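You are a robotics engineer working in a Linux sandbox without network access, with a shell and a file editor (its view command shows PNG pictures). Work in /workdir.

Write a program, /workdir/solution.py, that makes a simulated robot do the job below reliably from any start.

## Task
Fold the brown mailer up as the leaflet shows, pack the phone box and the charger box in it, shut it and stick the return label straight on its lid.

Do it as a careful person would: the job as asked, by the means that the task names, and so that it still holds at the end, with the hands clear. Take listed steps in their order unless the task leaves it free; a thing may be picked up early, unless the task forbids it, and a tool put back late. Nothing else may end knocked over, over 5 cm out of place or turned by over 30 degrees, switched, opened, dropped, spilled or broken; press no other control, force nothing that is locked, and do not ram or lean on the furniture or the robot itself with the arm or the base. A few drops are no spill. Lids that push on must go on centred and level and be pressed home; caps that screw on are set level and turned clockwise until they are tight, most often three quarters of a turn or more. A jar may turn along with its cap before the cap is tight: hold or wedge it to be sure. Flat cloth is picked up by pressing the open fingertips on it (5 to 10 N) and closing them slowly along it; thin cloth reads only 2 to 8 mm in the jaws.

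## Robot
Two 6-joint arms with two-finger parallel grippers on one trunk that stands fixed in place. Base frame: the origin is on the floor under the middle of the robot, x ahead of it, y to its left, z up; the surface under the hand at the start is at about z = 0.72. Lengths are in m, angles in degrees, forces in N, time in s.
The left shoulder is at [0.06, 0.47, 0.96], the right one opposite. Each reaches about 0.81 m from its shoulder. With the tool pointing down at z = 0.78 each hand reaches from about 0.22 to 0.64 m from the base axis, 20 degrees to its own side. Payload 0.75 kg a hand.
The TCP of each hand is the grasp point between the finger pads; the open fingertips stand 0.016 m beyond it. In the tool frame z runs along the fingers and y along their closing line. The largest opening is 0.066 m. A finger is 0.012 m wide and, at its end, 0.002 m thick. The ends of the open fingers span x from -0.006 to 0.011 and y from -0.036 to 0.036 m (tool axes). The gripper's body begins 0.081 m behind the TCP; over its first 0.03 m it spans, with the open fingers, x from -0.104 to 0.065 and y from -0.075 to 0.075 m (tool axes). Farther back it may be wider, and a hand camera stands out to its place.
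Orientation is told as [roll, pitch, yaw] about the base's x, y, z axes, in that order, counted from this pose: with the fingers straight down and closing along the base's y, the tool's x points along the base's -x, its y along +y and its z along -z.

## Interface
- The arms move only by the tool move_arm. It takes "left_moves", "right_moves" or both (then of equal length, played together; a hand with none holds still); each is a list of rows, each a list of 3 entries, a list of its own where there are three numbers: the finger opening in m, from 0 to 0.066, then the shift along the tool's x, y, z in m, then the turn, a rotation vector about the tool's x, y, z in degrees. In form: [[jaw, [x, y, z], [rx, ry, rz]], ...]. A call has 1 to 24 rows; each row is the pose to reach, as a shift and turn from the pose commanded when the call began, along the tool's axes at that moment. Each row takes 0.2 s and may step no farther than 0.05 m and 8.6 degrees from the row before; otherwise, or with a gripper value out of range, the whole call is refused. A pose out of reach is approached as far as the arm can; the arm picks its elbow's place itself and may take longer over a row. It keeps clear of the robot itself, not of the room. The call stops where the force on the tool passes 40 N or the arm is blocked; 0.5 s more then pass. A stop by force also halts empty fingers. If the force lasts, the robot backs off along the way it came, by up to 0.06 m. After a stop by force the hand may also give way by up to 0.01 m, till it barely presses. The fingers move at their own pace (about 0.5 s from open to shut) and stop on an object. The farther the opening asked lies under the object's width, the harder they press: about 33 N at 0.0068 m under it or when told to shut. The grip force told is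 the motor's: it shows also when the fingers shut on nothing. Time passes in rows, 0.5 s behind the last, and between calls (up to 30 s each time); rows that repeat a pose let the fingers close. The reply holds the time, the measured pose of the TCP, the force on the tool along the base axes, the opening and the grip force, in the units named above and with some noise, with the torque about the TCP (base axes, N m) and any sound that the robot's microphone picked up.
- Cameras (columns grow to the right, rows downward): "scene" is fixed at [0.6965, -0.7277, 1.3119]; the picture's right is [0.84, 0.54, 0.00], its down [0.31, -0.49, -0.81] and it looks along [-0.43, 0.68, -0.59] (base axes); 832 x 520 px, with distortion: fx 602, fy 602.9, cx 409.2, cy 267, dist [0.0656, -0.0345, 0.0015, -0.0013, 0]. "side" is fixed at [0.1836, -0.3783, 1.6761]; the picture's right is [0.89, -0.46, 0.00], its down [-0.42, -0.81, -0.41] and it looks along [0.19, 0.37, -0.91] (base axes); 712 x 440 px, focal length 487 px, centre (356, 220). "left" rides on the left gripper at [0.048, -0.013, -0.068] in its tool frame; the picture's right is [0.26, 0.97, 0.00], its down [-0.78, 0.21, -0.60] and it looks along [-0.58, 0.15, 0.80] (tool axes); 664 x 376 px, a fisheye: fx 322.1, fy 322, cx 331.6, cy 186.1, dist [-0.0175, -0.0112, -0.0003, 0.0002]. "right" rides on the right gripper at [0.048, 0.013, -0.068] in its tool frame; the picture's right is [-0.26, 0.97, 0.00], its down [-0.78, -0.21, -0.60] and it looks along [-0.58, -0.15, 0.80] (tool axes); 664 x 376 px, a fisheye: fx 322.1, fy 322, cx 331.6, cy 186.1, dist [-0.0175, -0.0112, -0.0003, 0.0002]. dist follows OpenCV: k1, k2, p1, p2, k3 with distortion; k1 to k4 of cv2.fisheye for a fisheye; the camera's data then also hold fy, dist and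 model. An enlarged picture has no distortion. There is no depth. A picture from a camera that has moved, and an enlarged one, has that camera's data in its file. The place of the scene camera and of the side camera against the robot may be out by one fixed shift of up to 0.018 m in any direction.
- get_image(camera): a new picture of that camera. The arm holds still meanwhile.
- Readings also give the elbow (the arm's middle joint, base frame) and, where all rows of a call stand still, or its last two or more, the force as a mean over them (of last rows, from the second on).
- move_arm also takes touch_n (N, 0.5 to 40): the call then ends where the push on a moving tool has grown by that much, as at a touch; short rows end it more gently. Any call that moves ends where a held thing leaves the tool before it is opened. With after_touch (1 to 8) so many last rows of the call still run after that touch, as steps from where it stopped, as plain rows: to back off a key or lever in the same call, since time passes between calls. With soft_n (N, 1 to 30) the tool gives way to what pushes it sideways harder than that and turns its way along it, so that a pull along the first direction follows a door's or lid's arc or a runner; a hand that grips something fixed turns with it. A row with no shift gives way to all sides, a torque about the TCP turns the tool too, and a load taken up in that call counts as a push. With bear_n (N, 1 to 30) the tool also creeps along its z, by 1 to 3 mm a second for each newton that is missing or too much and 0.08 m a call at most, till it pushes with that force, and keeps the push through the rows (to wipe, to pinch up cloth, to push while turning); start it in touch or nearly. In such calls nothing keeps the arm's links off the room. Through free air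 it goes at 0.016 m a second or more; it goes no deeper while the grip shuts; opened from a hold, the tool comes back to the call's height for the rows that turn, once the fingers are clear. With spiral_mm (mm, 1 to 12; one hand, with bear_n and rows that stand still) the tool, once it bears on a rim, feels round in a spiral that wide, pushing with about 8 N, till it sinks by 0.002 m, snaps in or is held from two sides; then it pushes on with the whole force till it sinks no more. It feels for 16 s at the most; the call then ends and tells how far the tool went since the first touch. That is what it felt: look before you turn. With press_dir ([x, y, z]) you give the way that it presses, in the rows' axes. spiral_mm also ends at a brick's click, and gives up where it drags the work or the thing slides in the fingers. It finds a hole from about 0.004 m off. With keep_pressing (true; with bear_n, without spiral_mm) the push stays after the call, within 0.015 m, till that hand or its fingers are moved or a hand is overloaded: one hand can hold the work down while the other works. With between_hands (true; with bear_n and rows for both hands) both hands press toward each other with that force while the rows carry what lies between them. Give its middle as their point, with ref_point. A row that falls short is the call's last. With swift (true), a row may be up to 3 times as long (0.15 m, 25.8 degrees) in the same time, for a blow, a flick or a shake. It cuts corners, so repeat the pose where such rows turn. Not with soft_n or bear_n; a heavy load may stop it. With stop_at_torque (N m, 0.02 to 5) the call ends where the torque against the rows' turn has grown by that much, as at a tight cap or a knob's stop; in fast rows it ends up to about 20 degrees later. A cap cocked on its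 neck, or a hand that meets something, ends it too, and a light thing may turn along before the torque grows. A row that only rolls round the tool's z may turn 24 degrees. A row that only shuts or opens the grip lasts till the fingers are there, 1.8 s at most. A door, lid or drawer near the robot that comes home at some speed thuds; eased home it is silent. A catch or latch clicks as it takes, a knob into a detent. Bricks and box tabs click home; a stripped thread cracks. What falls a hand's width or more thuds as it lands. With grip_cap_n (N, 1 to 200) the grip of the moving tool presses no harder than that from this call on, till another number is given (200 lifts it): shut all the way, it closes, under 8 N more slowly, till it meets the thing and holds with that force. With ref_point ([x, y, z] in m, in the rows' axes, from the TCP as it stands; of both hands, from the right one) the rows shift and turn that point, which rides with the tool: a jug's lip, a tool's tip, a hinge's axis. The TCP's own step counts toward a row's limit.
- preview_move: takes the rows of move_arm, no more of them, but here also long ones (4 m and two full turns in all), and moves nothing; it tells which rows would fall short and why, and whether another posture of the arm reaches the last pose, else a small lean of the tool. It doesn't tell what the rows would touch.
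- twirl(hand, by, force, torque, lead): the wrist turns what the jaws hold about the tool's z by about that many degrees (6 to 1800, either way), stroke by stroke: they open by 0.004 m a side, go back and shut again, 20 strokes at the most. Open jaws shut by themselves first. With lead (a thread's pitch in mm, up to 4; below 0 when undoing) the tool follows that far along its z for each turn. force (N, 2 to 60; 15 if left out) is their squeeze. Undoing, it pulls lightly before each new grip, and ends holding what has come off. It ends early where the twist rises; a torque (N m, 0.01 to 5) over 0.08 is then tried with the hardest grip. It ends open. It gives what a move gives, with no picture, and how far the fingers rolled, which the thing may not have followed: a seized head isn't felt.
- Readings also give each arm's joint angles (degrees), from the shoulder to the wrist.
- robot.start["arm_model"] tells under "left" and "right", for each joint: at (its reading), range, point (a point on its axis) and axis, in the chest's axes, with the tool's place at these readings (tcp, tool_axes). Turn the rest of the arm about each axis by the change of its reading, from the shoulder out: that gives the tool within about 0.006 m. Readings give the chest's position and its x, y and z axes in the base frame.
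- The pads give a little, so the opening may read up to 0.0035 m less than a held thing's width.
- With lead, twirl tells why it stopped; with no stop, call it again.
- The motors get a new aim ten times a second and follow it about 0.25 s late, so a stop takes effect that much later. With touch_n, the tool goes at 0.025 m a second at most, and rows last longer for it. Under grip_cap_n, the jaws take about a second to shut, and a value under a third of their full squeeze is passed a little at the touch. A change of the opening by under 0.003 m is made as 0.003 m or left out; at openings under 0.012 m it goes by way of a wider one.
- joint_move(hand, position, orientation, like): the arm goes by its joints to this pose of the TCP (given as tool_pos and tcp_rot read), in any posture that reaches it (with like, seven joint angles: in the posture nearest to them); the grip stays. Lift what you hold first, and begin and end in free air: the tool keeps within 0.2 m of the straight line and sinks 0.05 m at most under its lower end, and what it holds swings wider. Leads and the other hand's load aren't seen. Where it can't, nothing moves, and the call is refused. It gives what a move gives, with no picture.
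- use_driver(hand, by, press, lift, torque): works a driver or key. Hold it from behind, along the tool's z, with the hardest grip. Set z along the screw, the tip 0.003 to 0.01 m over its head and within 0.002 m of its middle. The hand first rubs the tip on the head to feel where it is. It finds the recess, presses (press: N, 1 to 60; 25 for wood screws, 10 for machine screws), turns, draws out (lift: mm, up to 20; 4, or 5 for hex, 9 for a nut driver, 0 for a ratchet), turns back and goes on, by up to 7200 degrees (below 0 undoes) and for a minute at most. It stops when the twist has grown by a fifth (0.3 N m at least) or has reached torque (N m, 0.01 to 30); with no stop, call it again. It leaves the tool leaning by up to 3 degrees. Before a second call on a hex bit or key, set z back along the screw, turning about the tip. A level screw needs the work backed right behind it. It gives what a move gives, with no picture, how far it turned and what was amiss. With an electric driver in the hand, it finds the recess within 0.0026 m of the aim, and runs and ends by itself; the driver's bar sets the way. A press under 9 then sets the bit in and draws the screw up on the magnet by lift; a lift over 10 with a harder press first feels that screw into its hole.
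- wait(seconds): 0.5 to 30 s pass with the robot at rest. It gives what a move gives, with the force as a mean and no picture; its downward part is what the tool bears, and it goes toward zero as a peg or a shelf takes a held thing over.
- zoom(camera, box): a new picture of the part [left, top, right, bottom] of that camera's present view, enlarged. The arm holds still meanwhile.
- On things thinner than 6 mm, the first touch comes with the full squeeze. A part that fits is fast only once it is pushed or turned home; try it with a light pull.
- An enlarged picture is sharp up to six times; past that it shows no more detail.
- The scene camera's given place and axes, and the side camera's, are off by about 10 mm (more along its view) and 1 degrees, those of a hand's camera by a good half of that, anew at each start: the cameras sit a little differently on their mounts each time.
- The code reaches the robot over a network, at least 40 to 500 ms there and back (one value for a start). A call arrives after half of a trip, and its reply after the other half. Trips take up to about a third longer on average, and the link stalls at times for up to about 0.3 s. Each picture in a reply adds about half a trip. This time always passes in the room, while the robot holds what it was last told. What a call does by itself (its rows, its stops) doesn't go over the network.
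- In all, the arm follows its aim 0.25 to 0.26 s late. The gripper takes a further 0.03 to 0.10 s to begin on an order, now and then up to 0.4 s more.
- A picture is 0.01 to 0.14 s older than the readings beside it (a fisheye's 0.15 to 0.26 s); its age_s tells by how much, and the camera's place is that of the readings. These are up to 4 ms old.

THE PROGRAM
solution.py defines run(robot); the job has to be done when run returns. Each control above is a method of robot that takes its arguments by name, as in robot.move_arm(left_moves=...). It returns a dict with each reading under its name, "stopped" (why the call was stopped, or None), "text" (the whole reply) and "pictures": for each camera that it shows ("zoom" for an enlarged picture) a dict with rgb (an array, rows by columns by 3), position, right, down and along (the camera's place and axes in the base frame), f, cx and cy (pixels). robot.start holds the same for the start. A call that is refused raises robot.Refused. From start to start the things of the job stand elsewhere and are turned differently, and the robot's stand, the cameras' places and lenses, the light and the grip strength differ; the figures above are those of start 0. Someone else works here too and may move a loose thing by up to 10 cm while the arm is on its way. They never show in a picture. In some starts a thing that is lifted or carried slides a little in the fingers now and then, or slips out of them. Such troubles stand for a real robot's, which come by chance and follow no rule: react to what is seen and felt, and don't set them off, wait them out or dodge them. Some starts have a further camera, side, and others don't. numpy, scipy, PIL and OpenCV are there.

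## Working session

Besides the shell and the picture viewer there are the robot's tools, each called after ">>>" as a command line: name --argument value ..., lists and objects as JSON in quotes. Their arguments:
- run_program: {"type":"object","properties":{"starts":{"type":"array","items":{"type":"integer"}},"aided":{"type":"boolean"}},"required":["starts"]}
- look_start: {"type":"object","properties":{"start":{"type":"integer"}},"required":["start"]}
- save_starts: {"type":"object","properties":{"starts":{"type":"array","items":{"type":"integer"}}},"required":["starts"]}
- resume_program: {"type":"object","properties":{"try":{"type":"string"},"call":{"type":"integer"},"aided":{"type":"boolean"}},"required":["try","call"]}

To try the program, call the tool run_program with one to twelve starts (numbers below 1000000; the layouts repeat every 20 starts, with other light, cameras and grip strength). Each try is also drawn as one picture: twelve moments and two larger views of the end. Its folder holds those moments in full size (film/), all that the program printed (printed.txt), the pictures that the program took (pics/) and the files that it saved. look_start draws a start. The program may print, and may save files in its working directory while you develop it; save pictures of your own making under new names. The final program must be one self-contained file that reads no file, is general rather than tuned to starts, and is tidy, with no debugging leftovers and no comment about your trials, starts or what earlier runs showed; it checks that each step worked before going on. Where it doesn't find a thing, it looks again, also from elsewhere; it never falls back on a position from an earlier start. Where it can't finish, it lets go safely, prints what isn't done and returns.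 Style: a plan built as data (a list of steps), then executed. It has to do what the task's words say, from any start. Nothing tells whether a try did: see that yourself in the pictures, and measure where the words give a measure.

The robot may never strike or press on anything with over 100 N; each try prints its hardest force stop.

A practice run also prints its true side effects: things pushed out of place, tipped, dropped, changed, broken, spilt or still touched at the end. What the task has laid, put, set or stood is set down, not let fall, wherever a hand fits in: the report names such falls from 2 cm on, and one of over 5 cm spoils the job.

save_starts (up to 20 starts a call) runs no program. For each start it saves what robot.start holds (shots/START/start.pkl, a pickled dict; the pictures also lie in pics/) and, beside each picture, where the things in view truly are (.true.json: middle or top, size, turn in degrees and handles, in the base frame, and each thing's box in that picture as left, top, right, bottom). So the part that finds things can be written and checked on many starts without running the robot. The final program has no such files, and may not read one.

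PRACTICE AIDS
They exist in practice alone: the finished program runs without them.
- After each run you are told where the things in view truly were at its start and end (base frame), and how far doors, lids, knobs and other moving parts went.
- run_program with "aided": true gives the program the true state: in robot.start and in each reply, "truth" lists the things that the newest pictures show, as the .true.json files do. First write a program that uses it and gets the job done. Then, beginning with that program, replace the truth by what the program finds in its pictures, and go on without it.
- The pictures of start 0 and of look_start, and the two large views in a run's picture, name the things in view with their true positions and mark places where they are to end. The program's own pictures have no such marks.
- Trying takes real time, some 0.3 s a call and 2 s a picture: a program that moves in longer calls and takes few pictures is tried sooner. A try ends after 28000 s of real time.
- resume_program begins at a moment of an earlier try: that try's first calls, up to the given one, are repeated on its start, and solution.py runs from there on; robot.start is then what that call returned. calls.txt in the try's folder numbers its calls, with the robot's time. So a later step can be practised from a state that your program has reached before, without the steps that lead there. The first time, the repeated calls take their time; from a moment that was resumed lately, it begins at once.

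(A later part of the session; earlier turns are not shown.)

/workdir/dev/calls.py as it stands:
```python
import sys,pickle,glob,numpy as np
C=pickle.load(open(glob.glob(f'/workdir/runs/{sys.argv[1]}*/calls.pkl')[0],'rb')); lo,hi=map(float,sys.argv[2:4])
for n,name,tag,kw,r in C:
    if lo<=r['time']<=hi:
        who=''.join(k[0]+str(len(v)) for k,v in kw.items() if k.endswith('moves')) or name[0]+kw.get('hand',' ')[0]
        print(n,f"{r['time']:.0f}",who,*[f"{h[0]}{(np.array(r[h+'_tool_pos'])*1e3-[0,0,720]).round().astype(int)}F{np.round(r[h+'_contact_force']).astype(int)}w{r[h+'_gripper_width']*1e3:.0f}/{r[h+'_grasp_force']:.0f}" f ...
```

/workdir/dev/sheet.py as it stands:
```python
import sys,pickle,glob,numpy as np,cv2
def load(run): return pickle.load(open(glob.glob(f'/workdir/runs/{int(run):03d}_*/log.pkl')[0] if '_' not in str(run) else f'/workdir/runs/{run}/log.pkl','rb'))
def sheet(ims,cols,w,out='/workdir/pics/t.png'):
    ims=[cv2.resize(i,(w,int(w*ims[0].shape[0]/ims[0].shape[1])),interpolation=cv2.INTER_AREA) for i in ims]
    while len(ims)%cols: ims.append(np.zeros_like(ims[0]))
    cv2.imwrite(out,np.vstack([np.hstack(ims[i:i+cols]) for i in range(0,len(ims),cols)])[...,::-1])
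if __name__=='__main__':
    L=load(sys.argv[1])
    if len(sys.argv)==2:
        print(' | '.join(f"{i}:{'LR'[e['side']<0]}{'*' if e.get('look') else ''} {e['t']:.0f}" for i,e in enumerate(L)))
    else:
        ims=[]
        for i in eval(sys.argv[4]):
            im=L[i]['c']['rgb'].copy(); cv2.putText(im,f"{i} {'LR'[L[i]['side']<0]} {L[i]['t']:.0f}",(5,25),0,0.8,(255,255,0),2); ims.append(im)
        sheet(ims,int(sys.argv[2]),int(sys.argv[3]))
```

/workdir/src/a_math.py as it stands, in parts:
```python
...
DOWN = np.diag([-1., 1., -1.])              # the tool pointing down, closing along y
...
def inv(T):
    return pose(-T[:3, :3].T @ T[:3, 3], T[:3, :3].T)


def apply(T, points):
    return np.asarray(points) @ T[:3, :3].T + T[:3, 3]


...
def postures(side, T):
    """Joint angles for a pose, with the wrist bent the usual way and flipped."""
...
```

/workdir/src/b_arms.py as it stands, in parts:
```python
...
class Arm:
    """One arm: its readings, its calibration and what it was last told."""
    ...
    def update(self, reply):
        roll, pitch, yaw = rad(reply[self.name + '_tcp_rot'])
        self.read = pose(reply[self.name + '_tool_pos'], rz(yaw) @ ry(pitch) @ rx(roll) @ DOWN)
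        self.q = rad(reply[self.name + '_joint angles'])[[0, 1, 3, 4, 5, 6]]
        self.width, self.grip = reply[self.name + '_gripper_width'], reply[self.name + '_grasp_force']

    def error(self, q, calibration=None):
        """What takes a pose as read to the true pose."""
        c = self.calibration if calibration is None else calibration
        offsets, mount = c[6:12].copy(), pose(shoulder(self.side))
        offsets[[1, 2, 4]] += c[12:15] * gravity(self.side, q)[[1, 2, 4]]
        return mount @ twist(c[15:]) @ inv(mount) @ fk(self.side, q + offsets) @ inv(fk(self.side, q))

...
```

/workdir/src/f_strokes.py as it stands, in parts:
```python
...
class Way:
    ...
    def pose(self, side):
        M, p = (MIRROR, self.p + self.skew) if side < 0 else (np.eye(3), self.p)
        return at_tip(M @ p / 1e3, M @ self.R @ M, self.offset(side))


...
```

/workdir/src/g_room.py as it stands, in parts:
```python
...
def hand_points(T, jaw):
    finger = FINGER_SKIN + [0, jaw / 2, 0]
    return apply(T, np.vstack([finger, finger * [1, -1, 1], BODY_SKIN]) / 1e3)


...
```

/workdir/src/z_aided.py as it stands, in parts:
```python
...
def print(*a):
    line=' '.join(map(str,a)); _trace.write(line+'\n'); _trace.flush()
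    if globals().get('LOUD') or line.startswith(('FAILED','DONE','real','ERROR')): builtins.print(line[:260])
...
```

```bash
cd /workdir/runs; for s in 17 18; do echo "== $s"; cat 074_start$s/trace.txt | cut -c1-200; done; echo; sed -n '1,/^8 roll/p' 074_start2/trace.txt | cut -c1-160
```

```text
== 17
0 find the mailer @1
survey 16 [0.5 0.2 0.4 0.4 0.2 0.3 0.3 0.2 0.5 0.4 0.4 0.3 0.3 0.6 0.6 0.3]
dB [-4.611  0.013  2.233]
  62s  | moved [ 0. -0.] -0.0
1 raise the front wall @46
  plan 38 opt0 [ 0.33 -0.03] 0 tow=0 gap 25 margin 7 lee 15
  98s  | moved [-10. -12.] 19.0
  plan 62 opt0 [ 0.33 -0.03] 0 tow=0 gap 25 margin 7 lee 15
  124s  | moved [ -4. -14.] 16.0
  plan 107 opt0 [ 0.33 -0.03] 0 tow=0 gap 25 margin 7 lee 15
  150s  | moved [ -2. -14.] 13.0
  plan 800 opt0 [ 0.326 -0.043] 12 tow=None gap 12 margin -23 lee 9
   ! 155 left hand out of reach: row 9 (row 9: the arm would meet the robot's body; short by 0.021 m and 0.0 degrees)
   ! 156 left hand out of reach: row 3 (row 3: the arm would meet the robot's body; short by 0.004 m and 0.0 degrees)
   ! 157 left hand out of reach: row 1 (row 1: the arm would meet the robot's body; short by 0.007 m and 1.0 degrees)
   ! 158 left hand out of reach: row 1 (row 1: the arm would meet the robot's body; short by 0.005 m and 1.0 degrees)
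   ! 159 left hand out of reach: row 3 (row 3: the arm would meet the robot's body; short by 0.002 m and 5.0 degrees)
  166s  | moved [ 0. -0.] 0.0
  TROUBLE the ear has not come up [('raise_wall', 1279)]
  167s  | moved [-0.  0.] -0.0
  plan 37 opt0 [ 0.33 -0.03] 0 tow=0 gap 25 margin 7 lee 15
  195s  | moved [ -3. -17.] 12.0
  plan 61 opt0 [ 0.33 -0.03] 0 tow=0 gap 25 margin 7 lee 15
  222s  | moved [ -1. -15.] 9.0
  plan 106 opt0 [ 0.33 -0.03] 0 tow=0 gap 25 margin 7 lee 15
  246s  | moved [ 2. -8.] 6.0
  plan 90 opt0 [ 0.33  -0.036] 4 tow=None gap 18 margin -2 lee 13
   ! 250 left hand out of reach: row 9 (row 9: the arm would meet the robot's body; short by 0.011 m and 0.0 degrees)
   ! 252 left hand out of reach: row 4 (row 4: the arm would meet the robot's body; short by 0.006 m and 0.0 degrees)
   ! 253 left hand out of reach: row 1 (row 1: the arm would meet the robot's body; short by 0.004 m and 1.0 degrees)
   ! 254 left hand out of reach: row 1 (row 1: the arm would meet the robot's body; short by 0.003 m and 1.0 degrees)
  262s  | moved [-0.  0.] -0.0
  TROUBLE the ear has not come up [('raise_wall', 1279)]
  264s  | moved [ 0. -0.] 0.0
  plan 36 opt0 [ 0.33 -0.03] 0 tow=0 gap 25 margin 7 lee 15
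  293s  | moved [  1. -14.] 8.0
  plan 36 opt0 [ 0.331 -0.034] 4 tow=None gap 18 margin 1 lee 13
   ! 298 left hand out of reach: row 9 (row 9: the arm would meet the robot's body; short by 0.01 m and 0.0 degrees)
   ! 299 left hand out of reach: row 3 (row 3: the arm would meet the robot's body; short by 0.003 m and 0.0 degrees)
   ! 300 left hand out of reach: row 2 (row 2: the arm would meet the robot's body; short by 0.012 m and 1.0 degrees)
   ! 301 left hand out of reach: row 2 (row 2: the arm would meet the robot's body; short by 0.009 m and 3.0 degrees)
  309s  | moved [0. 0.] -0.0
  TROUBLE the ear has not come up [('raise_wall', 1279)]
  311s  | moved [0. 0.] 0.0
  plan 36 opt0 [ 0.33 -0.03] 0 tow=0 gap 25 margin 7 lee 15
  336s  | moved [ 2. -5.] 4.0
  plan 21 opt0 [ 0.33  -0.033] 2 tow=None gap 22 margin 3 lee 14
   ! 342 left hand out of reach: row 1 (row 1: the arm would meet the robot's body; short by 0.006 m and 1.0 degrees)
   ! 343 left hand out of reach: row 1 (row 1: the arm would meet the robot's body; short by 0.004 m and 1.0 degrees)
   ! 344 left hand out of reach: row 1 (row 1: the arm would meet the robot's body; short by 0.003 m and 0.0 degrees)
   ! 345 left hand out of reach: row 1 (row 1: the arm would meet the robot's body; short by 0.005 m and 0.0 degrees)
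  353s  | moved [ 0. -0.] -0.0
  TROUBLE the ear has not come up [('raise_wall', 1279)]
  355s  | moved [0. 0.] 0.0
FAILED raise the front wall
real 234
== 18
0 find the mailer @1
survey 15 [0.3 0.8 2.2 0.6 0.3 0.6 0.5 0.2 0.1 0.4 0.6 0.3 0.9 0.3 0.4]
dB [ 1.036 -0.02   1.221]
  62s  | moved [0. 0.] 0.0
1 raise the front wall @46
  plan 77 opt0 [ 0.325 -0.01 ] -4 tow=1 gap 2 margin 7 lee 18
  101s  | moved [  3. -20.] 5.0
  plan 80 opt1 [ 0.327 -0.027] -2 tow=None gap 2 margin -0 lee 21
  120s front_earR=13 | moved [1. 0.] -0.0
  199s front=87 front_earL=-12 front_earR=0 | moved [-0. -1.] -0.0
2 raise the back wall @107
  plan 86 opt2 [ 0.325 -0.02 ] -8 tow=0 gap 2 margin 7 lee 10
  229s  | moved [  6. -16.] 10.0
  plan 111 opt2 [ 0.325 -0.02 ] -8 tow=0 gap 2 margin 7 lee 10
  258s  | moved [0. 2.] 2.0
  plan 60 opt2 [ 0.325 -0.018] -6 tow=None gap 2 margin 7 lee 9
  277s back_earR=12 | moved [1. 2.] -0.0
  362s back=66 back_earL=-8 back_earR=-5 | moved [-2. -5.] -1.0
  plan 79 opt1 [ 0.325 -0.01 ] 8 tow=0 gap 2 margin 15 lee 12
  387s  | moved [ 2. -2.] -3.0
  plan 103 opt1 [ 0.325 -0.01 ] 8 tow=0 gap 2 margin 15 lee 12
  408s  | moved [-0. -1.] -0.0
  plan 148 opt1 [ 0.325 -0.01 ] 8 tow=0 gap 2 margin 15 lee 12
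  430s  | moved [-0.  1.] 0.0
  plan 53 opt1 [ 0.325 -0.01 ] 8 tow=None gap 2 margin 15 lee 12
  504s back=81 back_earL=-11 | moved [ 0. -1.] -0.0
  plan 73 opt0 [ 0.34 -0.01] 4 tow=0 gap 2 margin 33 lee 21
  525s  | moved [-2.  0.] 1.0
  plan 97 opt0 [ 0.34 -0.01] 4 tow=0 gap 2 margin 33 lee 21
  548s  | moved [3. 0.] 1.0
  plan 47 opt0 [ 0.341 -0.011] 4 tow=None gap 2 margin 34 lee 21
  622s back_earR=-10 | moved [-3.  1.] 1.0
  plan 72 opt0 [ 0.33 -0.01] 0 tow=0 gap 2 margin 27 lee 20
  646s  | moved [5. 1.] 3.0
  plan 47 opt0 [ 0.334 -0.009] 1 tow=None gap 2 margin 30 lee 20
  717s  | moved [-2.  2.] 1.0
FAILED raise the back wall
real 493

0 find the mailer @1
survey 16 [0.5 1.  0.9 0.5 0.4 0.7 0.4 1.  0.3 0.3 0.6 0.7 0.4 0.8 0.3 0.3]
dB [-1.015 -0.184  0.795]
  63s  | moved [ 0. -0.] -0.0
1 raise the front wall @46
  plan 34 opt0 [0.315 0.01 ] -16 tow=0 gap 22 margin 8 lee 14
  99s  | moved [-1. -2.] 0.0
  plan 16 opt0 [0.317 0.013] -17 tow=None gap 18 margin 11 lee 14
  118s front_earL=12 | moved [2. 0.] 1.0
  197s front=89 front_earL=-0 front_earR=-18 | moved [-0.  1.] 0.0
2 raise the back wall @105
  plan 81 opt0 [0.305 0.   ] 0 tow=0 gap 4 margin 2 lee 7
  223s  | moved [5. 8.] -9.0
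  plan 99 opt0 [0.31 0.  ] 0 tow=0 gap 2 margin 7 lee 6
  251s  | moved [-2. 13.] -9.0
  plan 140 opt0 [0.315 0.01 ] 4 tow=0 gap 2 margin 8 lee 9
  278s  | moved [-1.  3.] -3.0
  plan 323 opt0 [0.315 0.016] 0 tow=None gap -12 margin 11 lee 9
  297s back_earL=13 | moved [-0. -3.] 0.0
  380s back=85 back_earL=-7 back_earR=-8 | moved [-5.  4.] 1.0
3 loosen the left side @195
  plan 29 opt0 [0.34 0.03] 4 tow=0 gap 25 margin 15 lee 22
  404s  | moved [-2. -2.] -1.0
  plan 2 opt0 [0.342 0.027] 3 tow=None gap 23 margin 19 lee 23
   ! 415 row 4 (left hand): the held thing left the tool
  421s innerL=10 | moved [ 1. -1.] 0.0
4 loosen the right side @227
  plan 10 opt0 [0.344 0.027] 4 tow=None gap 23 margin 39 lee 19
  440s innerR=10 | moved [3. 2.] -1.0
5 fold the right ears in @241
  plan 49 opt0 [0.355 0.09 ] 16 tow=0 gap 22 margin 30 lee 6
  462s  | moved [-0. -6.] -1.0
  plan 31 opt0 [0.355 0.086] 15 tow=None gap 15 margin 31 lee 7
  518s front_earR=79 back_earR=82 | moved [ 3. -0.] 1.0
6 fold the left ears in @288
  plan 42 opt0 [ 0.325 -0.04 ] -4 tow=0 gap 22 margin 6 lee 10
  546s  | moved [5. 4.] 2.0
  plan 16 opt0 [ 0.33  -0.038] -3 tow=None gap 19 margin 9 lee 10
  599s front_earL=86 back_earL=92 | moved [3. 0.] -1.0
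7 roll the left side over @334
  plan 12 opt0 [ 0.333 -0.038] -4 tow=None gap 22 margin 9 lee 9
   ! 645 heard: click, click
  664s front_earL=90 outerL=90 topL=81 innerL=98 | moved [-0.  2.] -0.0
  680s back=88 topL=93 innerL=86 | moved [-0.  3.] -0.0
8 roll the right side over @374
```

```bash
cd /workdir; python3 dev/calls.py 074_start9 793 835; python3 dev/calls.py 074_start2 817 846;  python3 dev/calls.py 074_start13 1207 1251
```

```text
434 793 jr l[391 299 184]F[-2  2  0]w66/0 r[ 379 -198  177]F[ 1  0 -2]w66/0 
437 795 jl l[449 247 192]F[-6  3  0]w66/0 r[ 379 -198  178]F[ 1  1 -2]w66/0 
439 796 jl l[514 207 125]F[-6  3  0]w66/0 r[ 379 -198  178]F[ 1  2 -2]w66/0 
440 798 l5 l[531 195  50]F[-7  4  2]w66/0 r[ 379 -198  179]F[ 2  0 -2]w66/0 
441 799 l2 l[531 195  49]F[1 0 1]w66/0 r[ 379 -198  179]F[ 0  1 -2]w66/0 
442 800 l2 l[529 196  46]F[ 6 -3 -3]w66/0 r[ 379 -198  179]F[ 0  1 -2]w66/0 
443 801 l2 l[529 196  47]F[-1  1 -2]w66/0 r[ 380 -198  179]F[ 1  1 -2]w66/0 
444 802 l5 l[532 195  20]F[-4  3  2]w66/0 r[ 380 -198  179]F[ 2  0 -2]w66/0 
445 804 l2 l[528 196  17]F[ 2 -1  1]w66/0 r[ 380 -198  180]F[ 1  1 -2]w66/0 
446 804 l2 l[527 196  18]F[-7  5  2]w66/0 r[ 380 -198  180]F[ 0  1 -1]w66/0 
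447 805 l2 l[530 196  19]F[-6  5  3]w66/0 r[ 380 -198  180]F[ 1  1 -2]w66/0 
448 807 l5 l[530 195  19]F[-3  1  3]w57/32 r[ 380 -197  181]F[ 0  0 -1]w66/0 
449 810 l9 l[511 206 120]F[ 9 -4 -3]w57/33 r[ 380 -197  181]F[ 1  0 -2]w66/0 
450 812 jl l[354 262 119]F[ 4 -3 -3]w57/33 r[ 380 -197  181]F[ 2  1 -1]w66/0 
451 816 l19 l[373  29 120]F[-10  16  19]w57/32 r[ 388 -207  182]F[ 4 -4 -1]w66/0 
452 817 l2 l[378  33 120]F[-6  8 26]w57/33 r[ 385 -203  182]F[ 2 -1 -1]w66/0 
453 818 l2 l[383  37 119]F[-4  8 30]w57/33 r[ 381 -198  182]F[ 2  2 -1]w66/0 
454 819 l2 l[365  70  58]F[ 0 -1 -1]w57/33 r[ 381 -198  182]F[ 1  1 -2]w66/0 
455 821 l9 l[376  64  22]F[-9 10 25]w57/33 r[ 381 -198  182]F[ 1  0 -1]w66/0 
456 822 l2 l[383  59  23]F[-4  4  9]w58/33 r[ 381 -198  182]F[ 1  0 -1]w66/0 
457 823 l2 l[386  50  25]F[-4  6  1]w57/33 r[ 381 -198  182]F[ 1  0 -1]w66/0 
458 824 l2 l[385  48  25]F[-1  1 -2]w57/33 r[ 381 -198  182]F[1 1 0]w66/0 
459 825 l3 l[386  46  24]F[-4  8 11]w57/32 r[ 381 -198  182]F[1 0 0]w66/0 
460 827 l4 l[386  46  23]F[-5  6 13]w65/0 r[ 381 -198  183]F[0 1 0]w66/0 
461 829 l6 l[371  49  72]F[ 4 -6 -2]w64/0 r[ 381 -198  183]F[ 1  0 -1]w66/0 
462 831 l10 l[350 262 119]F[ 3 -3 -2]w64/0 r[ 381 -198  183]F[ 1  0 -1]w66/0 
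463 832 l1 l[350 262 125]F[ 2 -3 -3]w64/0 r[ 381 -198  183]F[ 2  0 -1]w66/0 
464 833 jl l[387 297 183]F[-5  3  0]w64/0 r[ 381 -198  183]F[1 1 0]w66/0 
465 834 jr l[387 297 183]F[-4  2  0]w64/0 r[ 381 -198  183]F[1 1 0]w66/0 
454 817 jr l[346 275 188]F[-3  1 -1]w66/0 r[ 374 -221  191]F[-4 -3 -1]w66/0 
457 819 jl l[444 240 197]F[-4  3  0]w66/0 r[ 375 -222  192]F[-4 -3  0]w66/0 
459 820 jl l[509 203 133]F[-6  3  0]w66/0 r[ 375 -222  192]F[-4 -3 -1]w66/0 
460 822 l5 l[529 192  51]F[-7  3  0]w66/0 r[ 376 -222  192]F[-3 -3  0]w66/0 
461 823 l2 l[527 189  51]F[-7  4  2]w66/0 r[ 376 -222  192]F[-3 -2  0]w66/0 
462 824 l5 l[529 187  21]F[0 1 1]w66/0 r[ 376 -222  192]F[-2 -2  0]w66/0 
463 825 l2 l[526 189  18]F[ 6 -4 -3]w66/0 r[ 376 -222  192]F[-2 -2  0]w66/0 
464 826 l2 l[526 190  20]F[ 7 -5 -4]w66/0 r[ 376 -222  192]F[-3 -1  1]w66/0 
465 827 l2 l[526 191  20]F[ 4 -2 -4]w66/0 r[ 376 -221  192]F[-3 -2  0]w66/0 
466 829 l5 l[527 192  20]F[ 6 -2  0]w58/33 r[ 376 -221  192]F[-3 -1 -1]w66/0 
467 832 l9 l[509 203 126]F[ 7 -4 -4]w58/33 r[ 377 -221  192]F[-3 -2 -1]w66/0 
468 833 jl l[327 243 126]F[ 4 -3 -3]w58/32 r[ 377 -221  192]F[-2  0  0]w66/0 
469 838 l19 l[353   8 123]F[-16  19  21]w58/33 r[ 377 -221  192]F[-2 -2  1]w66/0 
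470 839 l2 l[354   8 122]F[-15  17  25]w58/33 r[ 377 -221  192]F[-1 -1  0]w66/0 
471 840 l2 l[352  10 117]F[-15  15  30]w58/33 r[ 377 -221  192]F[-1 -1  1]w66/0 
472 841 l2 l[353  11 118]F[-3  4  2]w58/33 r[ 377 -222  192]F[-1  0  0]w66/0 row 2 (left hand): the force on th
475 842 l3 l[353  11 121]F[ 2 -2 -3]w66/0 r[ 378 -221  192]F[2 0 0]w66/0 
476 844 l5 l[342  10 175]F[ 1  0 -3]w66/0 r[ 378 -221  192]F[1 1 0]w66/0 
477 845 jl l[365 273 191]F[ 4 -3 -1]w66/0 r[ 378 -221  192]F[1 1 0]w66/0 
577 1207 jr l[358 268 185]F[-4  2  1]w66/0 r[ 358 -230  179]F[-4 -3 -1]w66/0 
580 1210 jl l[453 264 194]F[-5  3  0]w66/0 r[ 360 -230  179]F[-2 -3  0]w66/0 
582 1212 jl l[524 235 126]F[-6  3 -1]w66/0 r[ 360 -230  179]F[-2 -2 -1]w66/0 
583 1214 l5 l[543 230  49]F[-6  3  1]w66/0 r[ 360 -230  179]F[-2 -2  1]w66/0 
584 1216 l5 l[544 230  21]F[-4  2  2]w66/0 r[ 360 -230  179]F[-2 -1  0]w66/0 
585 1217 l2 l[543 230  18]F[2 1 1]w66/0 r[ 360 -230  179]F[-2 -2  0]w66/0 
586 1218 l2 l[543 229  19]F[-7  5  2]w66/0 r[ 360 -230  179]F[-1 -1  1]w66/0 
587 1220 l5 l[543 228  19]F[-6  4  2]w58/22 r[ 360 -230  180]F[-2 -1  1]w66/0 
588 1223 l9 l[525 237 120]F[ 7 -4 -4]w58/22 r[ 361 -230  180]F[-2 -1  1]w66/0 
589 1225 jl l[328 250 122]F[ 4 -2 -4]w58/22 r[ 361 -230  179]F[-1 -1  0]w66/0 
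590 1230 l19 l[349  38  90]F[-3  6  0]w58/22 r[ 361 -230  179]F[-2  0  1]w66/0 
591 1231 l2 l[350  36  91]F[-1  5  0]w58/22 r[ 361 -230  179]F[ 0 -1  0]w66/0 
592 1234 l9 l[364  29  52]F[-7 11 20]w57/22 r[ 361 -229  179]F[-2 -1  1]w66/0 
593 1235 l2 l[364  29  50]F[-6  6 25]w57/21 r[ 361 -229  179]F[ 0 -1  1]w66/0 
594 1236 l2 l[365  28  48]F[-5  4 26]w56/20 r[ 361 -229  179]F[-1  0  0]w66/0 
595 1238 l2 l[363  45  23]F[ 1 -1 17]w52/22 r[ 361 -229  179]F[-1  0  0]w66/0 
596 1240 l3 l[363  45  23]F[-7 11 26]w52/22 r[ 361 -229  179]F[0 0 0]w66/0 
597 1243 l4 l[366  46  24]F[1 0 1]w64/0 r[ 361 -229  179]F[-1 -1  1]w66/0 
598 1245 l6 l[345  49  57]F[ 4 -4 -4]w64/0 r[ 361 -229  179]F[0 0 0]w66/0 
599 1248 l10 l[318 259 110]F[ 2 -3 -2]w64/0 r[ 361 -229  179]F[0 0 0]w66/0 
600 1248 l1 l[322 256 124]F[ 0  0 -2]w64/0 r[ 361 -229  179]F[0 0 1]w66/0 
601 1250 jl l[359 289 178]F[-1  0 -3]w64/0 r[ 361 -229  179]F[0 0 0]w66/0 
602 1251 jr l[359 289 179]F[ 0 -1 -2]w64/0 r[ 364 -209  182]F[-4 -4 -1]w66/0 
```

```bash
cd /workdir; ls runs/074_start9 runs/074_start9/film; python3 dev/sheet.py 074_start9; python3 dev/sheet.py 074_start2;python3 dev/sheet.py 074_start17
```

```text
runs/074_start9:
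calls.pkl
calls.txt
ck00.pkl
ck01.pkl
ck02.pkl
ck03.pkl
ck04.pkl
ck05.pkl
ck06.pkl
ck07.pkl
ck08.pkl
ck09.pkl
ck10.pkl
ck11.pkl
film
film.png
log.pkl
pics
printed.txt
solution.py
trace.txt

runs/074_start9/film:
00_0s.png
01_36s.png
02_72s.png
03_119s.png
04_197s.png
05_274s.png
06_405s.png
07_557s.png
08_733s.png
09_904s.png
10_1057s.png
11_1215s.png
0:L 6 | 1:L 10 | 2:L 12 | 3:L 14 | 4:L 18 | 5:L 20 | 6:L 24 | 7:L 29 | 8:R 32 | 9:R 36 | 10:R 38 | 11:R 40 | 12:R 43 | 13:R 46 | 14:R 49 | 15:R 54 | 16:L* 61 | 17:R* 61 | 18:L 62 | 19:L 64 | 20:R 66 | 21:L* 94 | 22:R* 94 | 23:L* 113 | 24:R* 113 | 25:L* 194 | 26:R* 194 | 27:L* 225 | 28:R* 225 | 29:L* 245 | 30:R* 245 | 31:L* 327 | 32:R* 327 | 33:L* 344 | 34:R* 344 | 35:L* 368 | 36:R* 368 | 37:L* 386 | 38:R* 386 | 39:L* 411 | 40:R* 411 | 41:L 449 | 42:R 449 | 43:L* 463 | 44:R* 463 | 45:L* 499 | 46:R* 499 | 47:L* 552 | 48:R* 552 | 49:L* 617 | 50:R* 617 | 51:L* 635 | 52:R* 635 | 53:L* 703 | 54:R* 703 | 55:L 703 | 56:R 703 | 57:L* 705 | 58:R* 705 | 59:L* 776 | 60:R* 776 | 61:L* 793 | 62:R* 793 | 63:L 795 | 64:L* 834 | 65:R* 834 | 66:L* 873 | 67:R* 873 | 68:L* 909 | 69:R* 909 | 70:L* 940 | 71:R* 940 | 72:L 942 | 73:L 955 | 74:R 955 | 75:L* 961 | 76:R* 961 | 77:L* 993 | 78:R* 993 | 79:L* 1026 | 80:R* 1026 | 81:L* 1057 | 82:R* 1057 | 83:L 1059 | 84:L 1070 | 85:R 1070 | 86:L* 1076 | 87:R* 1076 | 88:L* 1110 | 89:R* 1110 | 90:L 1111 | 91:L* 1147 | 92:R* 1147 | 93:L 1159 | 94:R 1159 | 95:L* 1164 | 96:R* 1164 | 97:L 1174 | 98:R 1174 | 99:L* 1179 | 100:R* 1179 | 101:L 1192 | 102:R 1192 | 103:L* 1196 | 104:R* 1196 | 105:L 1210 | 106:R 1210 | 107:L* 1215 | 108:R* 1215
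0:L 6 | 1:L 10 | 2:L 12 | 3:L 14 | 4:L 18 | 5:L 20 | 6:L 24 | 7:L 29 | 8:R 33 | 9:R 36 | 10:R 38 | 11:R 40 | 12:R 44 | 13:R 46 | 14:R 50 | 15:R 55 | 16:L* 63 | 17:R* 63 | 18:L 64 | 19:L 66 | 20:R 67 | 21:L* 99 | 22:R* 99 | 23:L* 118 | 24:R* 118 | 25:L* 197 | 26:R* 197 | 27:L* 223 | 28:R* 223 | 29:L* 251 | 30:R* 251 | 31:L* 278 | 32:R* 278 | 33:L* 297 | 34:R* 297 | 35:L* 380 | 36:R* 380 | 37:L* 404 | 38:R* 404 | 39:L* 421 | 40:R* 421 | 41:L* 440 | 42:R* 440 | 43:L* 462 | 44:R* 462 | 45:L* 518 | 46:R* 518 | 47:L* 546 | 48:R* 546 | 49:L* 599 | 50:R* 599 | 51:L* 664 | 52:R* 664 | 53:L* 680 | 54:R* 680 | 55:L* 709 | 56:R* 709 | 57:L* 774 | 58:R* 774 | 59:L* 790 | 60:R* 790 | 61:L* 817 | 62:R* 817 | 63:L 819 | 64:L 841 | 65:R 841 | 66:L* 846 | 67:R* 846 | 68:L 858 | 69:R 858 | 70:L* 869 | 71:R* 869 | 72:L 881 | 73:R 881 | 74:L* 892 | 75:R* 892 | 76:L 903 | 77:R 903 | 78:L* 915 | 79:R* 915
0:L 7 | 1:L 10 | 2:L 12 | 3:L 15 | 4:L 18 | 5:L 20 | 6:L 24 | 7:L 29 | 8:R 32 | 9:R 36 | 10:R 38 | 11:R 40 | 12:R 43 | 13:R 45 | 14:R 49 | 15:R 54 | 16:L* 62 | 17:R* 62 | 18:L 63 | 19:L 64 | 20:R 66 | 21:L* 98 | 22:R* 98 | 23:L* 124 | 24:R* 124 | 25:L* 150 | 26:R* 150 | 27:L* 166 | 28:R* 166 | 29:L 166 | 30:R 166 | 31:L* 167 | 32:R* 167 | 33:L* 195 | 34:R* 195 | 35:L* 222 | 36:R* 222 | 37:L* 246 | 38:R* 246 | 39:L* 262 | 40:R* 262 | 41:L 262 | 42:R 262 | 43:L* 264 | 44:R* 264 | 45:L* 293 | 46:R* 293 | 47:L* 309 | 48:R* 309 | 49:L 309 | 50:R 309 | 51:L* 311 | 52:R* 311 | 53:L* 336 | 54:R* 336 | 55:L* 353 | 56:R* 353 | 57:L 353 | 58:R 353 | 59:L* 355 | 60:R* 355
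```

```bash
cd /workdir; python3 - <<'E'
import sys; sys.path.insert(0,'dev')
from sheet import *
A=load('074_start2'); B=load('074_start9'); C=load('074_start13')
i=[k for k,e in enumerate(C) if abs(e['t']-1207)<1 or abs(e['t']-1251)<1]
sheet([A[61]['c']['rgb'],A[62]['c']['rgb'],A[64]['c']['rgb'],A[65]['c']['rgb'],B[61]['c']['rgb'],B[64]['c']['rgb'],C[i[0]]['c']['rgb'],C[i[2]]['c']['rgb']],2,600)
print(A[61]['angles'],B[61]['angles'])
E
```

```text
{'base': 0.0, 'front': 89.3, 'back': 89.3, 'lid': -0.2, 'tuck': -0.0, 'front_earL': 89.5, 'back_earL': 89.5, 'wingL': -0.5, 'outerL': 89.5, 'topL': 92.6, 'innerL': 86.7, 'front_earR': 89.5, 'back_earR': 89.5, 'wingR': -0.0, 'outerR': 89.5, 'topR': 91.0, 'innerR': 88.3} {'base': 0.0, 'front': 89.3, 'back': 89.3, 'lid': -0.1, 'tuck': -0.0, 'front_earL': 89.5, 'back_earL': 89.5, 'wingL': 0.5, 'outerL': 89.5, 'topL': 89.3, 'innerL': 90.0, 'front_earR': 89.5, 'back_earR': 89.5, 'wingR': -1.0, 'outerR': 89.6, 'topR': 94.9, 'innerR': 85.5}
```

View /workdir/pics/t.png

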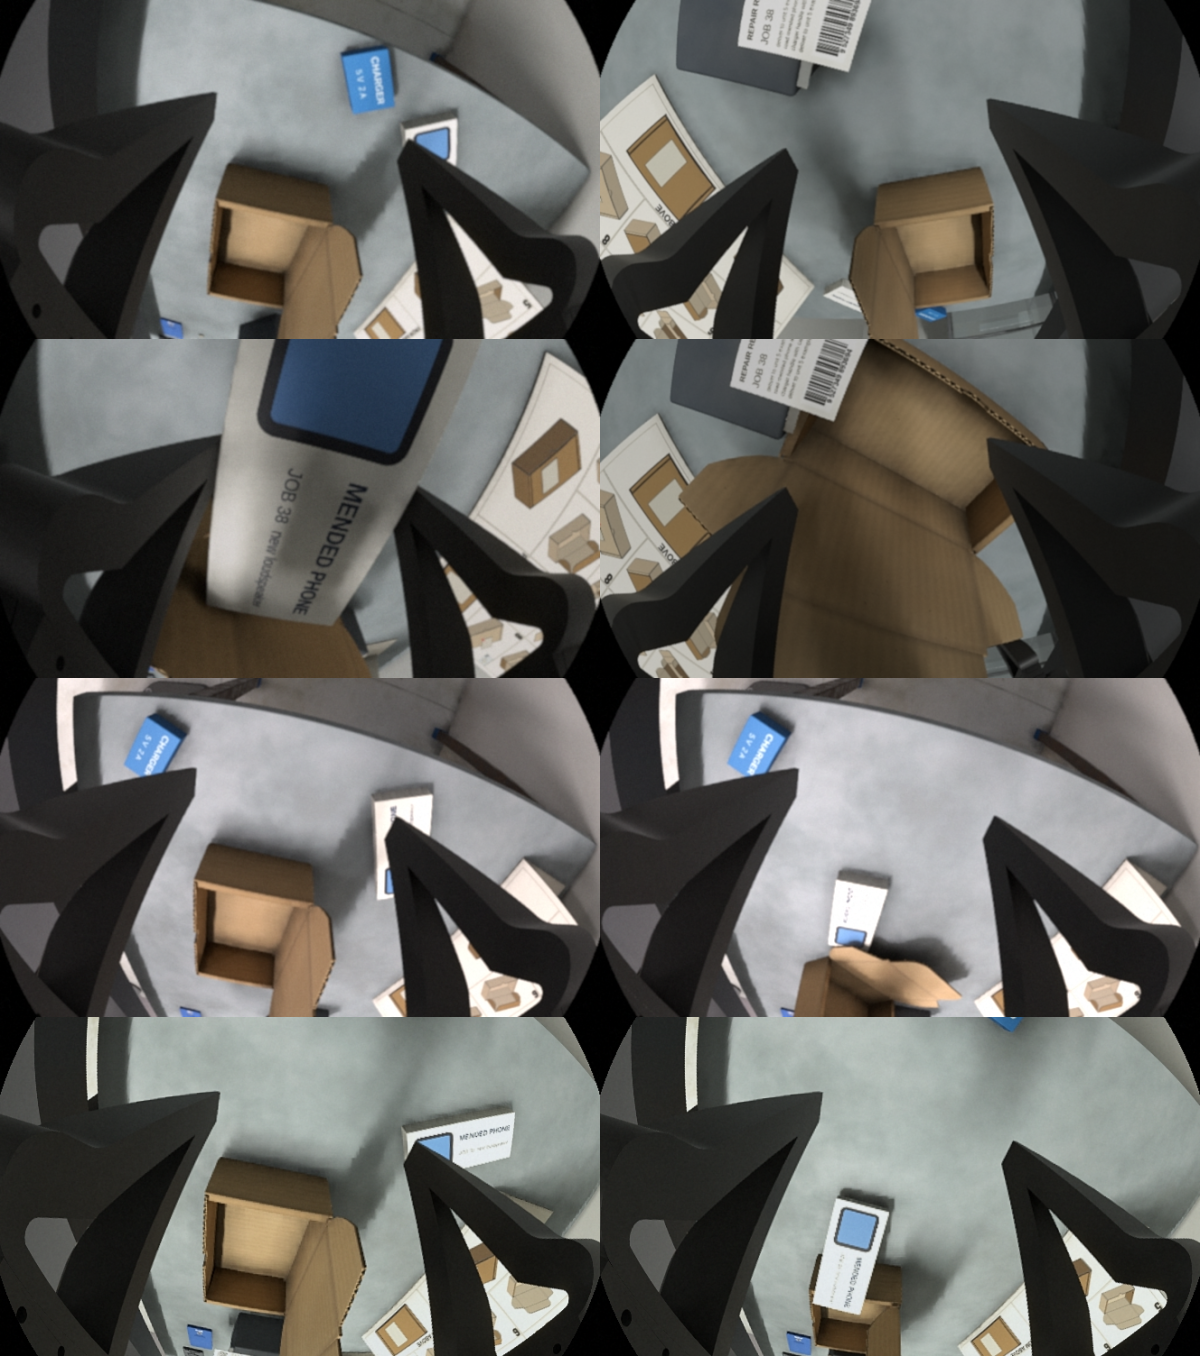

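```bash
cd /workdir; python3 dev/calls.py 074_start17 66 100; python3 dev/calls.py 074_start17 336 353; python3 dev/sheet.py 074_start17 2 600 "[16,17,21,22,53,54]"; python3 - <<'E'
import sys; sys.path.insert(0,'/workdir/dev')
from sheet import *
A=load('074_start17')
for i in (16,21,23,25,33,35,53): e=A[i]; B=e['box']; print(i,B[:2,3].round(3),np.degrees(np.arctan2(B[1,0],B[0,0])).round())
E
```

```text
45 66 jr l[308 294 191]F[ 3 -2 -1]w66/0 r[ 298 -374  222]F[4 2 1]w66/0 
47 68 l1 l[304 294 194]F[ 4 -2 -1]w0/22 r[ 298 -374  222]F[2 2 0]w66/0 
48 70 jl l[196 102 162]F[0 4 0]w0/22 r[ 298 -374  221]F[3 0 0]w66/0 
49 72 r1 l[196 101 162]F[0 4 0]w0/22 r[ 293 -376  223]F[3 2 0]w0/26 
50 73 jr l[196 101 162]F[-1  4  1]w0/23 r[ 403 -238  160]F[-4 -2  0]w0/26 
51 76 l12r12 l[352  42  27]F[-3  4  2]w0/23 r[426 -69  26]F[-5 -5  2]w0/25 
52 77 l2r2 l[351  42  26]F[ 3 -4 -4]w0/23 r[426 -68  25]F[-4 -5  2]w0/26 
53 78 l2 l[349  44  26]F[ 3 -6 -3]w0/22 r[426 -68  25]F[-5 -6  3]w0/26 
54 79 l2 l[348  44  26]F[-3  4  2]w0/23 r[426 -68  25]F[-4 -4  2]w0/26 
55 80 l5r5 l[348  43  18]F[-1  4  6]w0/23 r[426 -68  17]F[-5 -3  9]w0/26 
56 81 l1r1 l[348  43  18]F[-4  4  6]w0/23 r[426 -68  17]F[-4  3 10]w0/26 
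57 86 l22r22 l[425  36  16]F[-7  5  6]w0/23 r[ 429 -110   17]F[4 7 4]w0/26 
58 88 l3r3 l[425  38  16]F[ 5 -7  0]w0/22 r[ 429 -111   18]F[6 5 4]w0/26 
59 89 l3r3 l[422  44  16]F[ 5 -5  0]w0/22 r[ 428 -111   17]F[6 2 3]w0/26 
60 90 l4r4 l[427  35  26]F[ 5 -5 -2]w0/23 r[ 430 -103   30]F[ 4  4 -3]w0/25 
61 92 l9r9 l[321 162 160]F[ 3 -4 -1]w0/22 r[ 327 -230  162]F[ 2  3 -1]w0/25 
62 94 l1 l[319 164 160]F[ 2 -3 -2]w66/0 r[ 326 -232  162]F[ 3  3 -2]w0/26 
63 96 jl l[333 210 178]F[-2  1 -2]w66/0 r[ 326 -232  162]F[ 3  2 -1]w0/26 
64 97 r1 l[333 210 179]F[-3  1 -1]w66/0 r[ 325 -232  162]F[3 3 0]w66/0 
65 98 jr l[334 210 179]F[-1  1 -1]w66/0 r[ 338 -281  180]F[ 0  0 -2]w66/0 
249 336 jr l[343 214 180]F[-2  1  0]w66/0 r[ 323 -277  180]F[-1  0 -2]w66/0 
252 339 jl l[316 156 160]F[-2  3  1]w66/0 r[ 324 -277  181]F[-1  0 -3]w66/0 
253 341 l10 l[249  74  25]F[-1  4  2]w66/0 r[ 324 -277  182]F[ 0  0 -2]w66/0 
254 342 l2 l[248  73  24]F[-1  4  2]w66/0 r[ 324 -277  182]F[-1  1 -2]w66/0 
255 343 l6 l[248  73  24]F[-2  4  2]w66/0 r[ 324 -277  182]F[ 0  0 -2]w66/0 
256 344 l6 l[248  73  24]F[-2  6  2]w62/0 r[ 324 -277  182]F[ 0  1 -2]w66/0 
257 345 l10 l[248  72  24]F[0 3 2]w58/0 r[ 324 -277  182]F[ 1  0 -1]w66/0 
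258 347 l6 l[252  52  39]F[-2  7  2]w55/0 r[ 324 -277  182]F[ 0  1 -2]w66/0 
259 348 l3 l[251  55  48]F[ 3 -8 -4]w66/0 r[ 324 -277  182]F[ 0  0 -1]w66/0 
260 350 l7 l[319 141 164]F[ 4 -6 -1]w66/0 r[ 325 -277  182]F[ 1  0 -2]w66/0 
261 352 jl l[327 205 178]F[ 2 -4  0]w66/0 r[ 325 -277  183]F[ 1  0 -1]w66/0 
262 353 jr l[327 206 178]F[ 3 -5 -1]w66/0 r[ 344 -282  184]F[-3 -2  0]w66/0 
16 [ 0.309 -0.054] 31.0
21 [ 0.323 -0.044] 19.0
23 [ 0.326 -0.044] 14.0
25 [ 0.326 -0.043] 12.0
33 [ 0.328 -0.041] 9.0
35 [ 0.329 -0.038] 6.0
53 [ 0.33  -0.033] 2.0
```

View /workdir/pics/t.png

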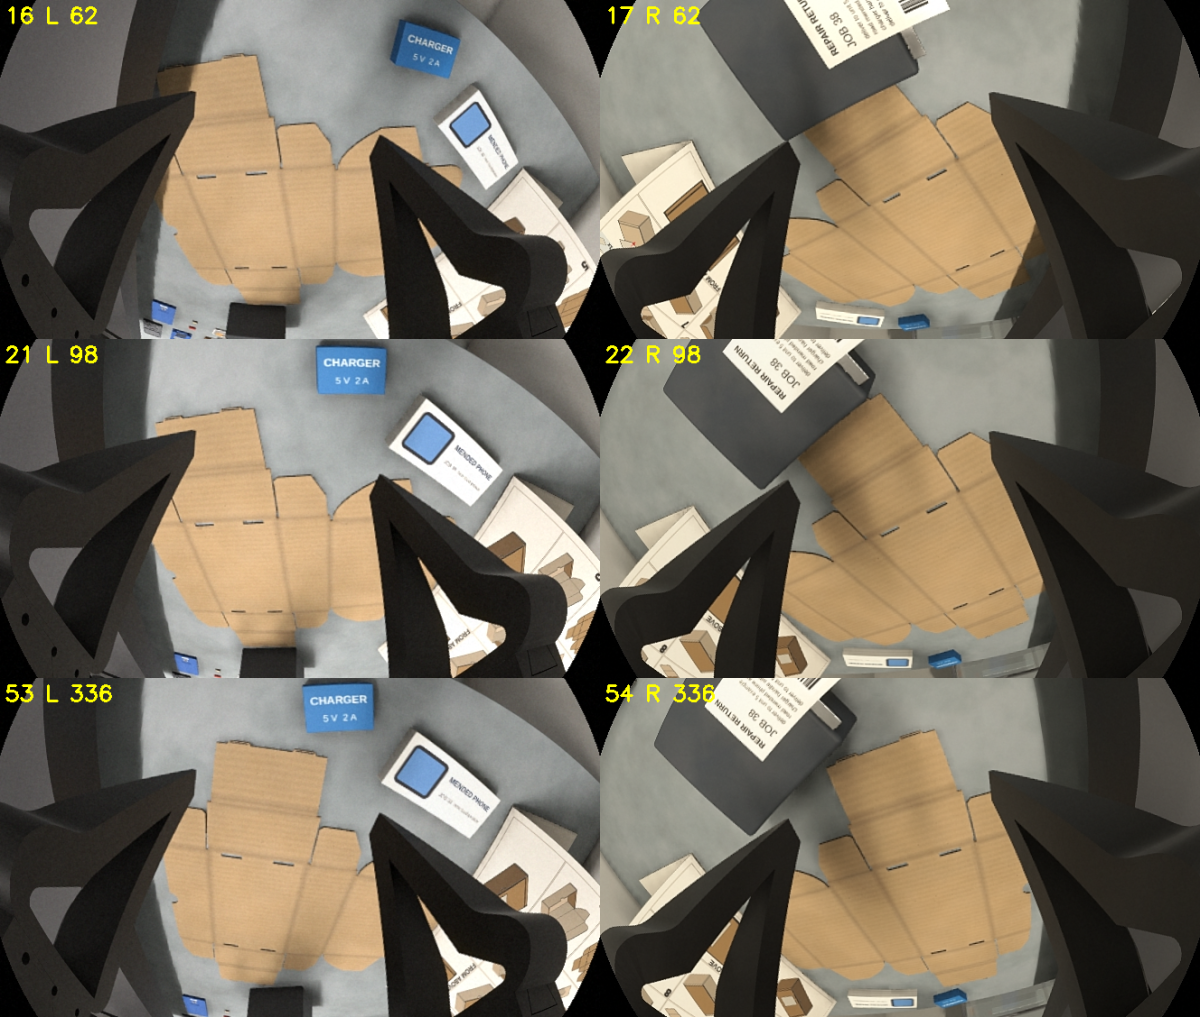

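```bash
cd /workdir; cat > dev/ld.py <<'E'
import sys,os,pickle,glob,json
sys.path.insert(0,'/workdir/dev')
from sheet import load,sheet
for _f in 'a_math b_arms c_model d_vision e_calib f_strokes g_room h_job'.split(): exec(compile(open(f'/workdir/src/{_f}.py').read(),_f,'exec'))
np.set_printoptions(precision=3,suppress=True,linewidth=170)
def calls(run): return pickle.load(open(glob.glob(f'/workdir/runs/{run}*/calls.pkl')[0],'rb'))
def ck(run,i): return pickle.load(open(glob.glob(f'/workdir/runs/{run}*/ck{i:02d}.pkl')[0],'rb'))
E
python3 - <<'E'
exec(open('/workdir/dev/ld.py').read())
C=calls('074_start17'); a=Arm('left'); a.calibration=ck('074_start17',1)['cal'][1]
for n,name,tag,kw,r in C:
    if 'would meet' in r['text']:
        a.update(r); P=hand_points(a.read,a.width*1e3); Q=hand_points(a.pose(),a.width*1e3); k=np.argmin(P[:,0]+9*(P[:,2]>0.86)); print(n,P[k],Q[k],r['left_tcp_rot'])
for run in ('2','6','9','13','17','18'):
    st=ck('074_start'+run,1)
    for s in(1,-1):
        a=Arm('left' if s>0 else 'right'); a.calibration=st['cal'][s]; T=pose([0.25,0.08*s,0.74],DOWN); E=a.error(postures(s,T)[0]); print(run,s,(apply(inv(E),[0.185,0.08*s,0.82])-[0.185,0.08*s,0.82])*1e3,end=' | ')
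    print()
E
python3 dev/calls.py 074_start18 277 362
```

```text
104 [0.15  0.081 0.857] [0.154 0.081 0.864] [-3.4, -3.9, 5.9]
105 [0.153 0.073 0.854] [0.157 0.073 0.862] [-5.0, -3.8, 6.0]
106 [0.153 0.073 0.854] [0.157 0.073 0.862] [-5.0, -3.8, 6.0]
107 [0.152 0.072 0.854] [0.156 0.072 0.862] [-5.1, -3.9, 5.9]
108 [0.16  0.039 0.856] [0.162 0.039 0.864] [9.6, -4.2, 5.7]
177 [0.171 0.047 0.851] [0.18  0.047 0.858] [-2.8, -3.8, -2.0]
178 [0.173 0.039 0.849] [0.183 0.04  0.855] [-3.9, -4.0, -1.6]
179 [0.173 0.039 0.849] [0.182 0.04  0.856] [-4.0, -4.0, -1.8]
180 [0.173 0.039 0.849] [0.183 0.04  0.856] [-4.1, -4.1, -1.8]
216 [0.174 0.049 0.849] [0.183 0.049 0.855] [-2.8, -3.6, -2.3]
217 [0.175 0.044 0.847] [0.184 0.045 0.854] [-4.0, -4.2, -2.7]
218 [0.175 0.044 0.847] [0.184 0.044 0.854] [-4.1, -4.2, -2.7]
219 [0.175 0.044 0.847] [0.184 0.044 0.854] [-4.3, -4.3, -2.8]
254 [0.175 0.053 0.84 ] [0.184 0.053 0.847] [-2.8, -3.5, -3.8]
255 [0.175 0.053 0.84 ] [0.184 0.053 0.847] [-2.8, -3.5, -3.8]
256 [0.175 0.053 0.839] [0.184 0.053 0.846] [-2.6, -3.7, -4.1]
257 [0.175 0.053 0.84 ] [0.184 0.053 0.846] [-2.9, -3.8, -4.1]
2 1 [-0.068  0.508  2.095] | 2 -1 [ 4.698 -4.341  3.578] | 
6 1 [-0.51   3.619 -5.174] | 6 -1 [2.042 6.571 1.409] | 
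9 1 [-0.711 -4.685 -3.068] | 9 -1 [ 3.899 -3.795  1.748] | 
13 1 [-4.068 -7.435 -0.016] | 13 -1 [ 0.691 -6.538 -4.47 ] | 
17 1 [-3.623  0.234 -7.758] | 17 -1 [ 2.475 -4.41  -2.175] | 
18 1 [-3.949 -0.713 -6.236] | 18 -1 [ 2.504 -3.963 -0.664] | 
161 280 jr l[355 226 182]F[ 3 -2 -1]w66/0 r[ 297 -224  156]F[0 1 2]w66/0 
162 281 l1 l[355 224 183]F[ 3 -4 -1]w50/0 r[ 297 -224  156]F[0 1 2]w66/0 
163 284 jl l[337 183 164]F[0 0 1]w50/0 r[ 297 -224  155]F[-1  1  0]w66/0 
164 286 l8 l[352 194  23]F[-4  3  2]w50/0 r[ 297 -224  155]F[0 0 1]w66/0 
165 288 l2 l[350 194  24]F[ 4 -2 -4]w50/0 r[ 296 -224  155]F[0 1 1]w66/0 
166 288 l2 l[352 192  24]F[-3  2  2]w50/0 r[ 296 -224  155]F[0 1 1]w66/0 
167 290 l2 l[349 193  23]F[1 0 2]w50/0 r[ 296 -225  155]F[0 0 0]w66/0 
168 291 l6 l[349 192  17]F[-1  0 18]w50/0 r[ 296 -225  155]F[-1  1  1]w66/0 
169 294 r10 l[349 192  17]F[-1  0 18]w50/0 r[ 413 -172   36]F[-4 -2  2]w66/0 
170 295 r2 l[349 192  17]F[-1  0 18]w50/0 r[ 414 -170   37]F[-3 -2  2]w66/0 
171 297 r6 l[349 192  17]F[-1  1 18]w50/0 r[ 411 -134   35]F[-3 -2  2]w66/0 
172 298 r5 l[349 192  17]F[ 0  0 18]w50/0 r[ 403 -143   25]F[0 5 1]w4/5 
173 304 r4 l[349 191  17]F[ 1  1 17]w50/0 r[ 402 -144   24]F[1 6 0]w4/5 
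174 308 r16 l[348 191  17]F[ 0 -1 17]w50/0 r[ 370 -147   36]F[0 6 4]w2/33 
175 313 r23 l[348 191  17]F[ 0  0 16]w50/0 r[ 337 -141   30]F[3 8 0]w4/33 
176 344 w  l[348 190  17]F[ 1 -1 16]w50/0 r[ 335 -141   30]F[ 2  8 -1]w3/33 
177 347 r13 l[348 190  17]F[ 2  0 16]w50/0 r[ 364 -147   37]F[-5  0  6]w2/33 
178 349 r3 l[348 190  17]F[ 1 -1 17]w50/0 r[ 370 -154   34]F[-3  0  2]w30/0 
179 350 r7 l[348 190  17]F[ 1 -1 18]w50/0 r[ 291 -225  153]F[ 2  0 -2]w30/0 
180 352 l5 l[348 191  26]F[ 2 -2 -4]w50/0 r[ 290 -226  153]F[ 3  2 -3]w30/0 
181 354 l5 l[335 179 159]F[ 0  0 -3]w50/0 r[ 290 -226  153]F[ 3  0 -3]w30/0 
182 355 l1 l[336 179 160]F[ 2  0 -3]w66/0 r[ 290 -226  153]F[ 2  2 -3]w30/0 
183 358 jl l[352 227 179]F[ 0 -1 -2]w66/0 r[ 289 -226  152]F[ 1  0 -3]w30/0 
184 359 r1 l[352 227 180]F[ 1 -2 -2]w66/0 r[ 289 -228  152]F[ 3  1 -2]w66/0 
```

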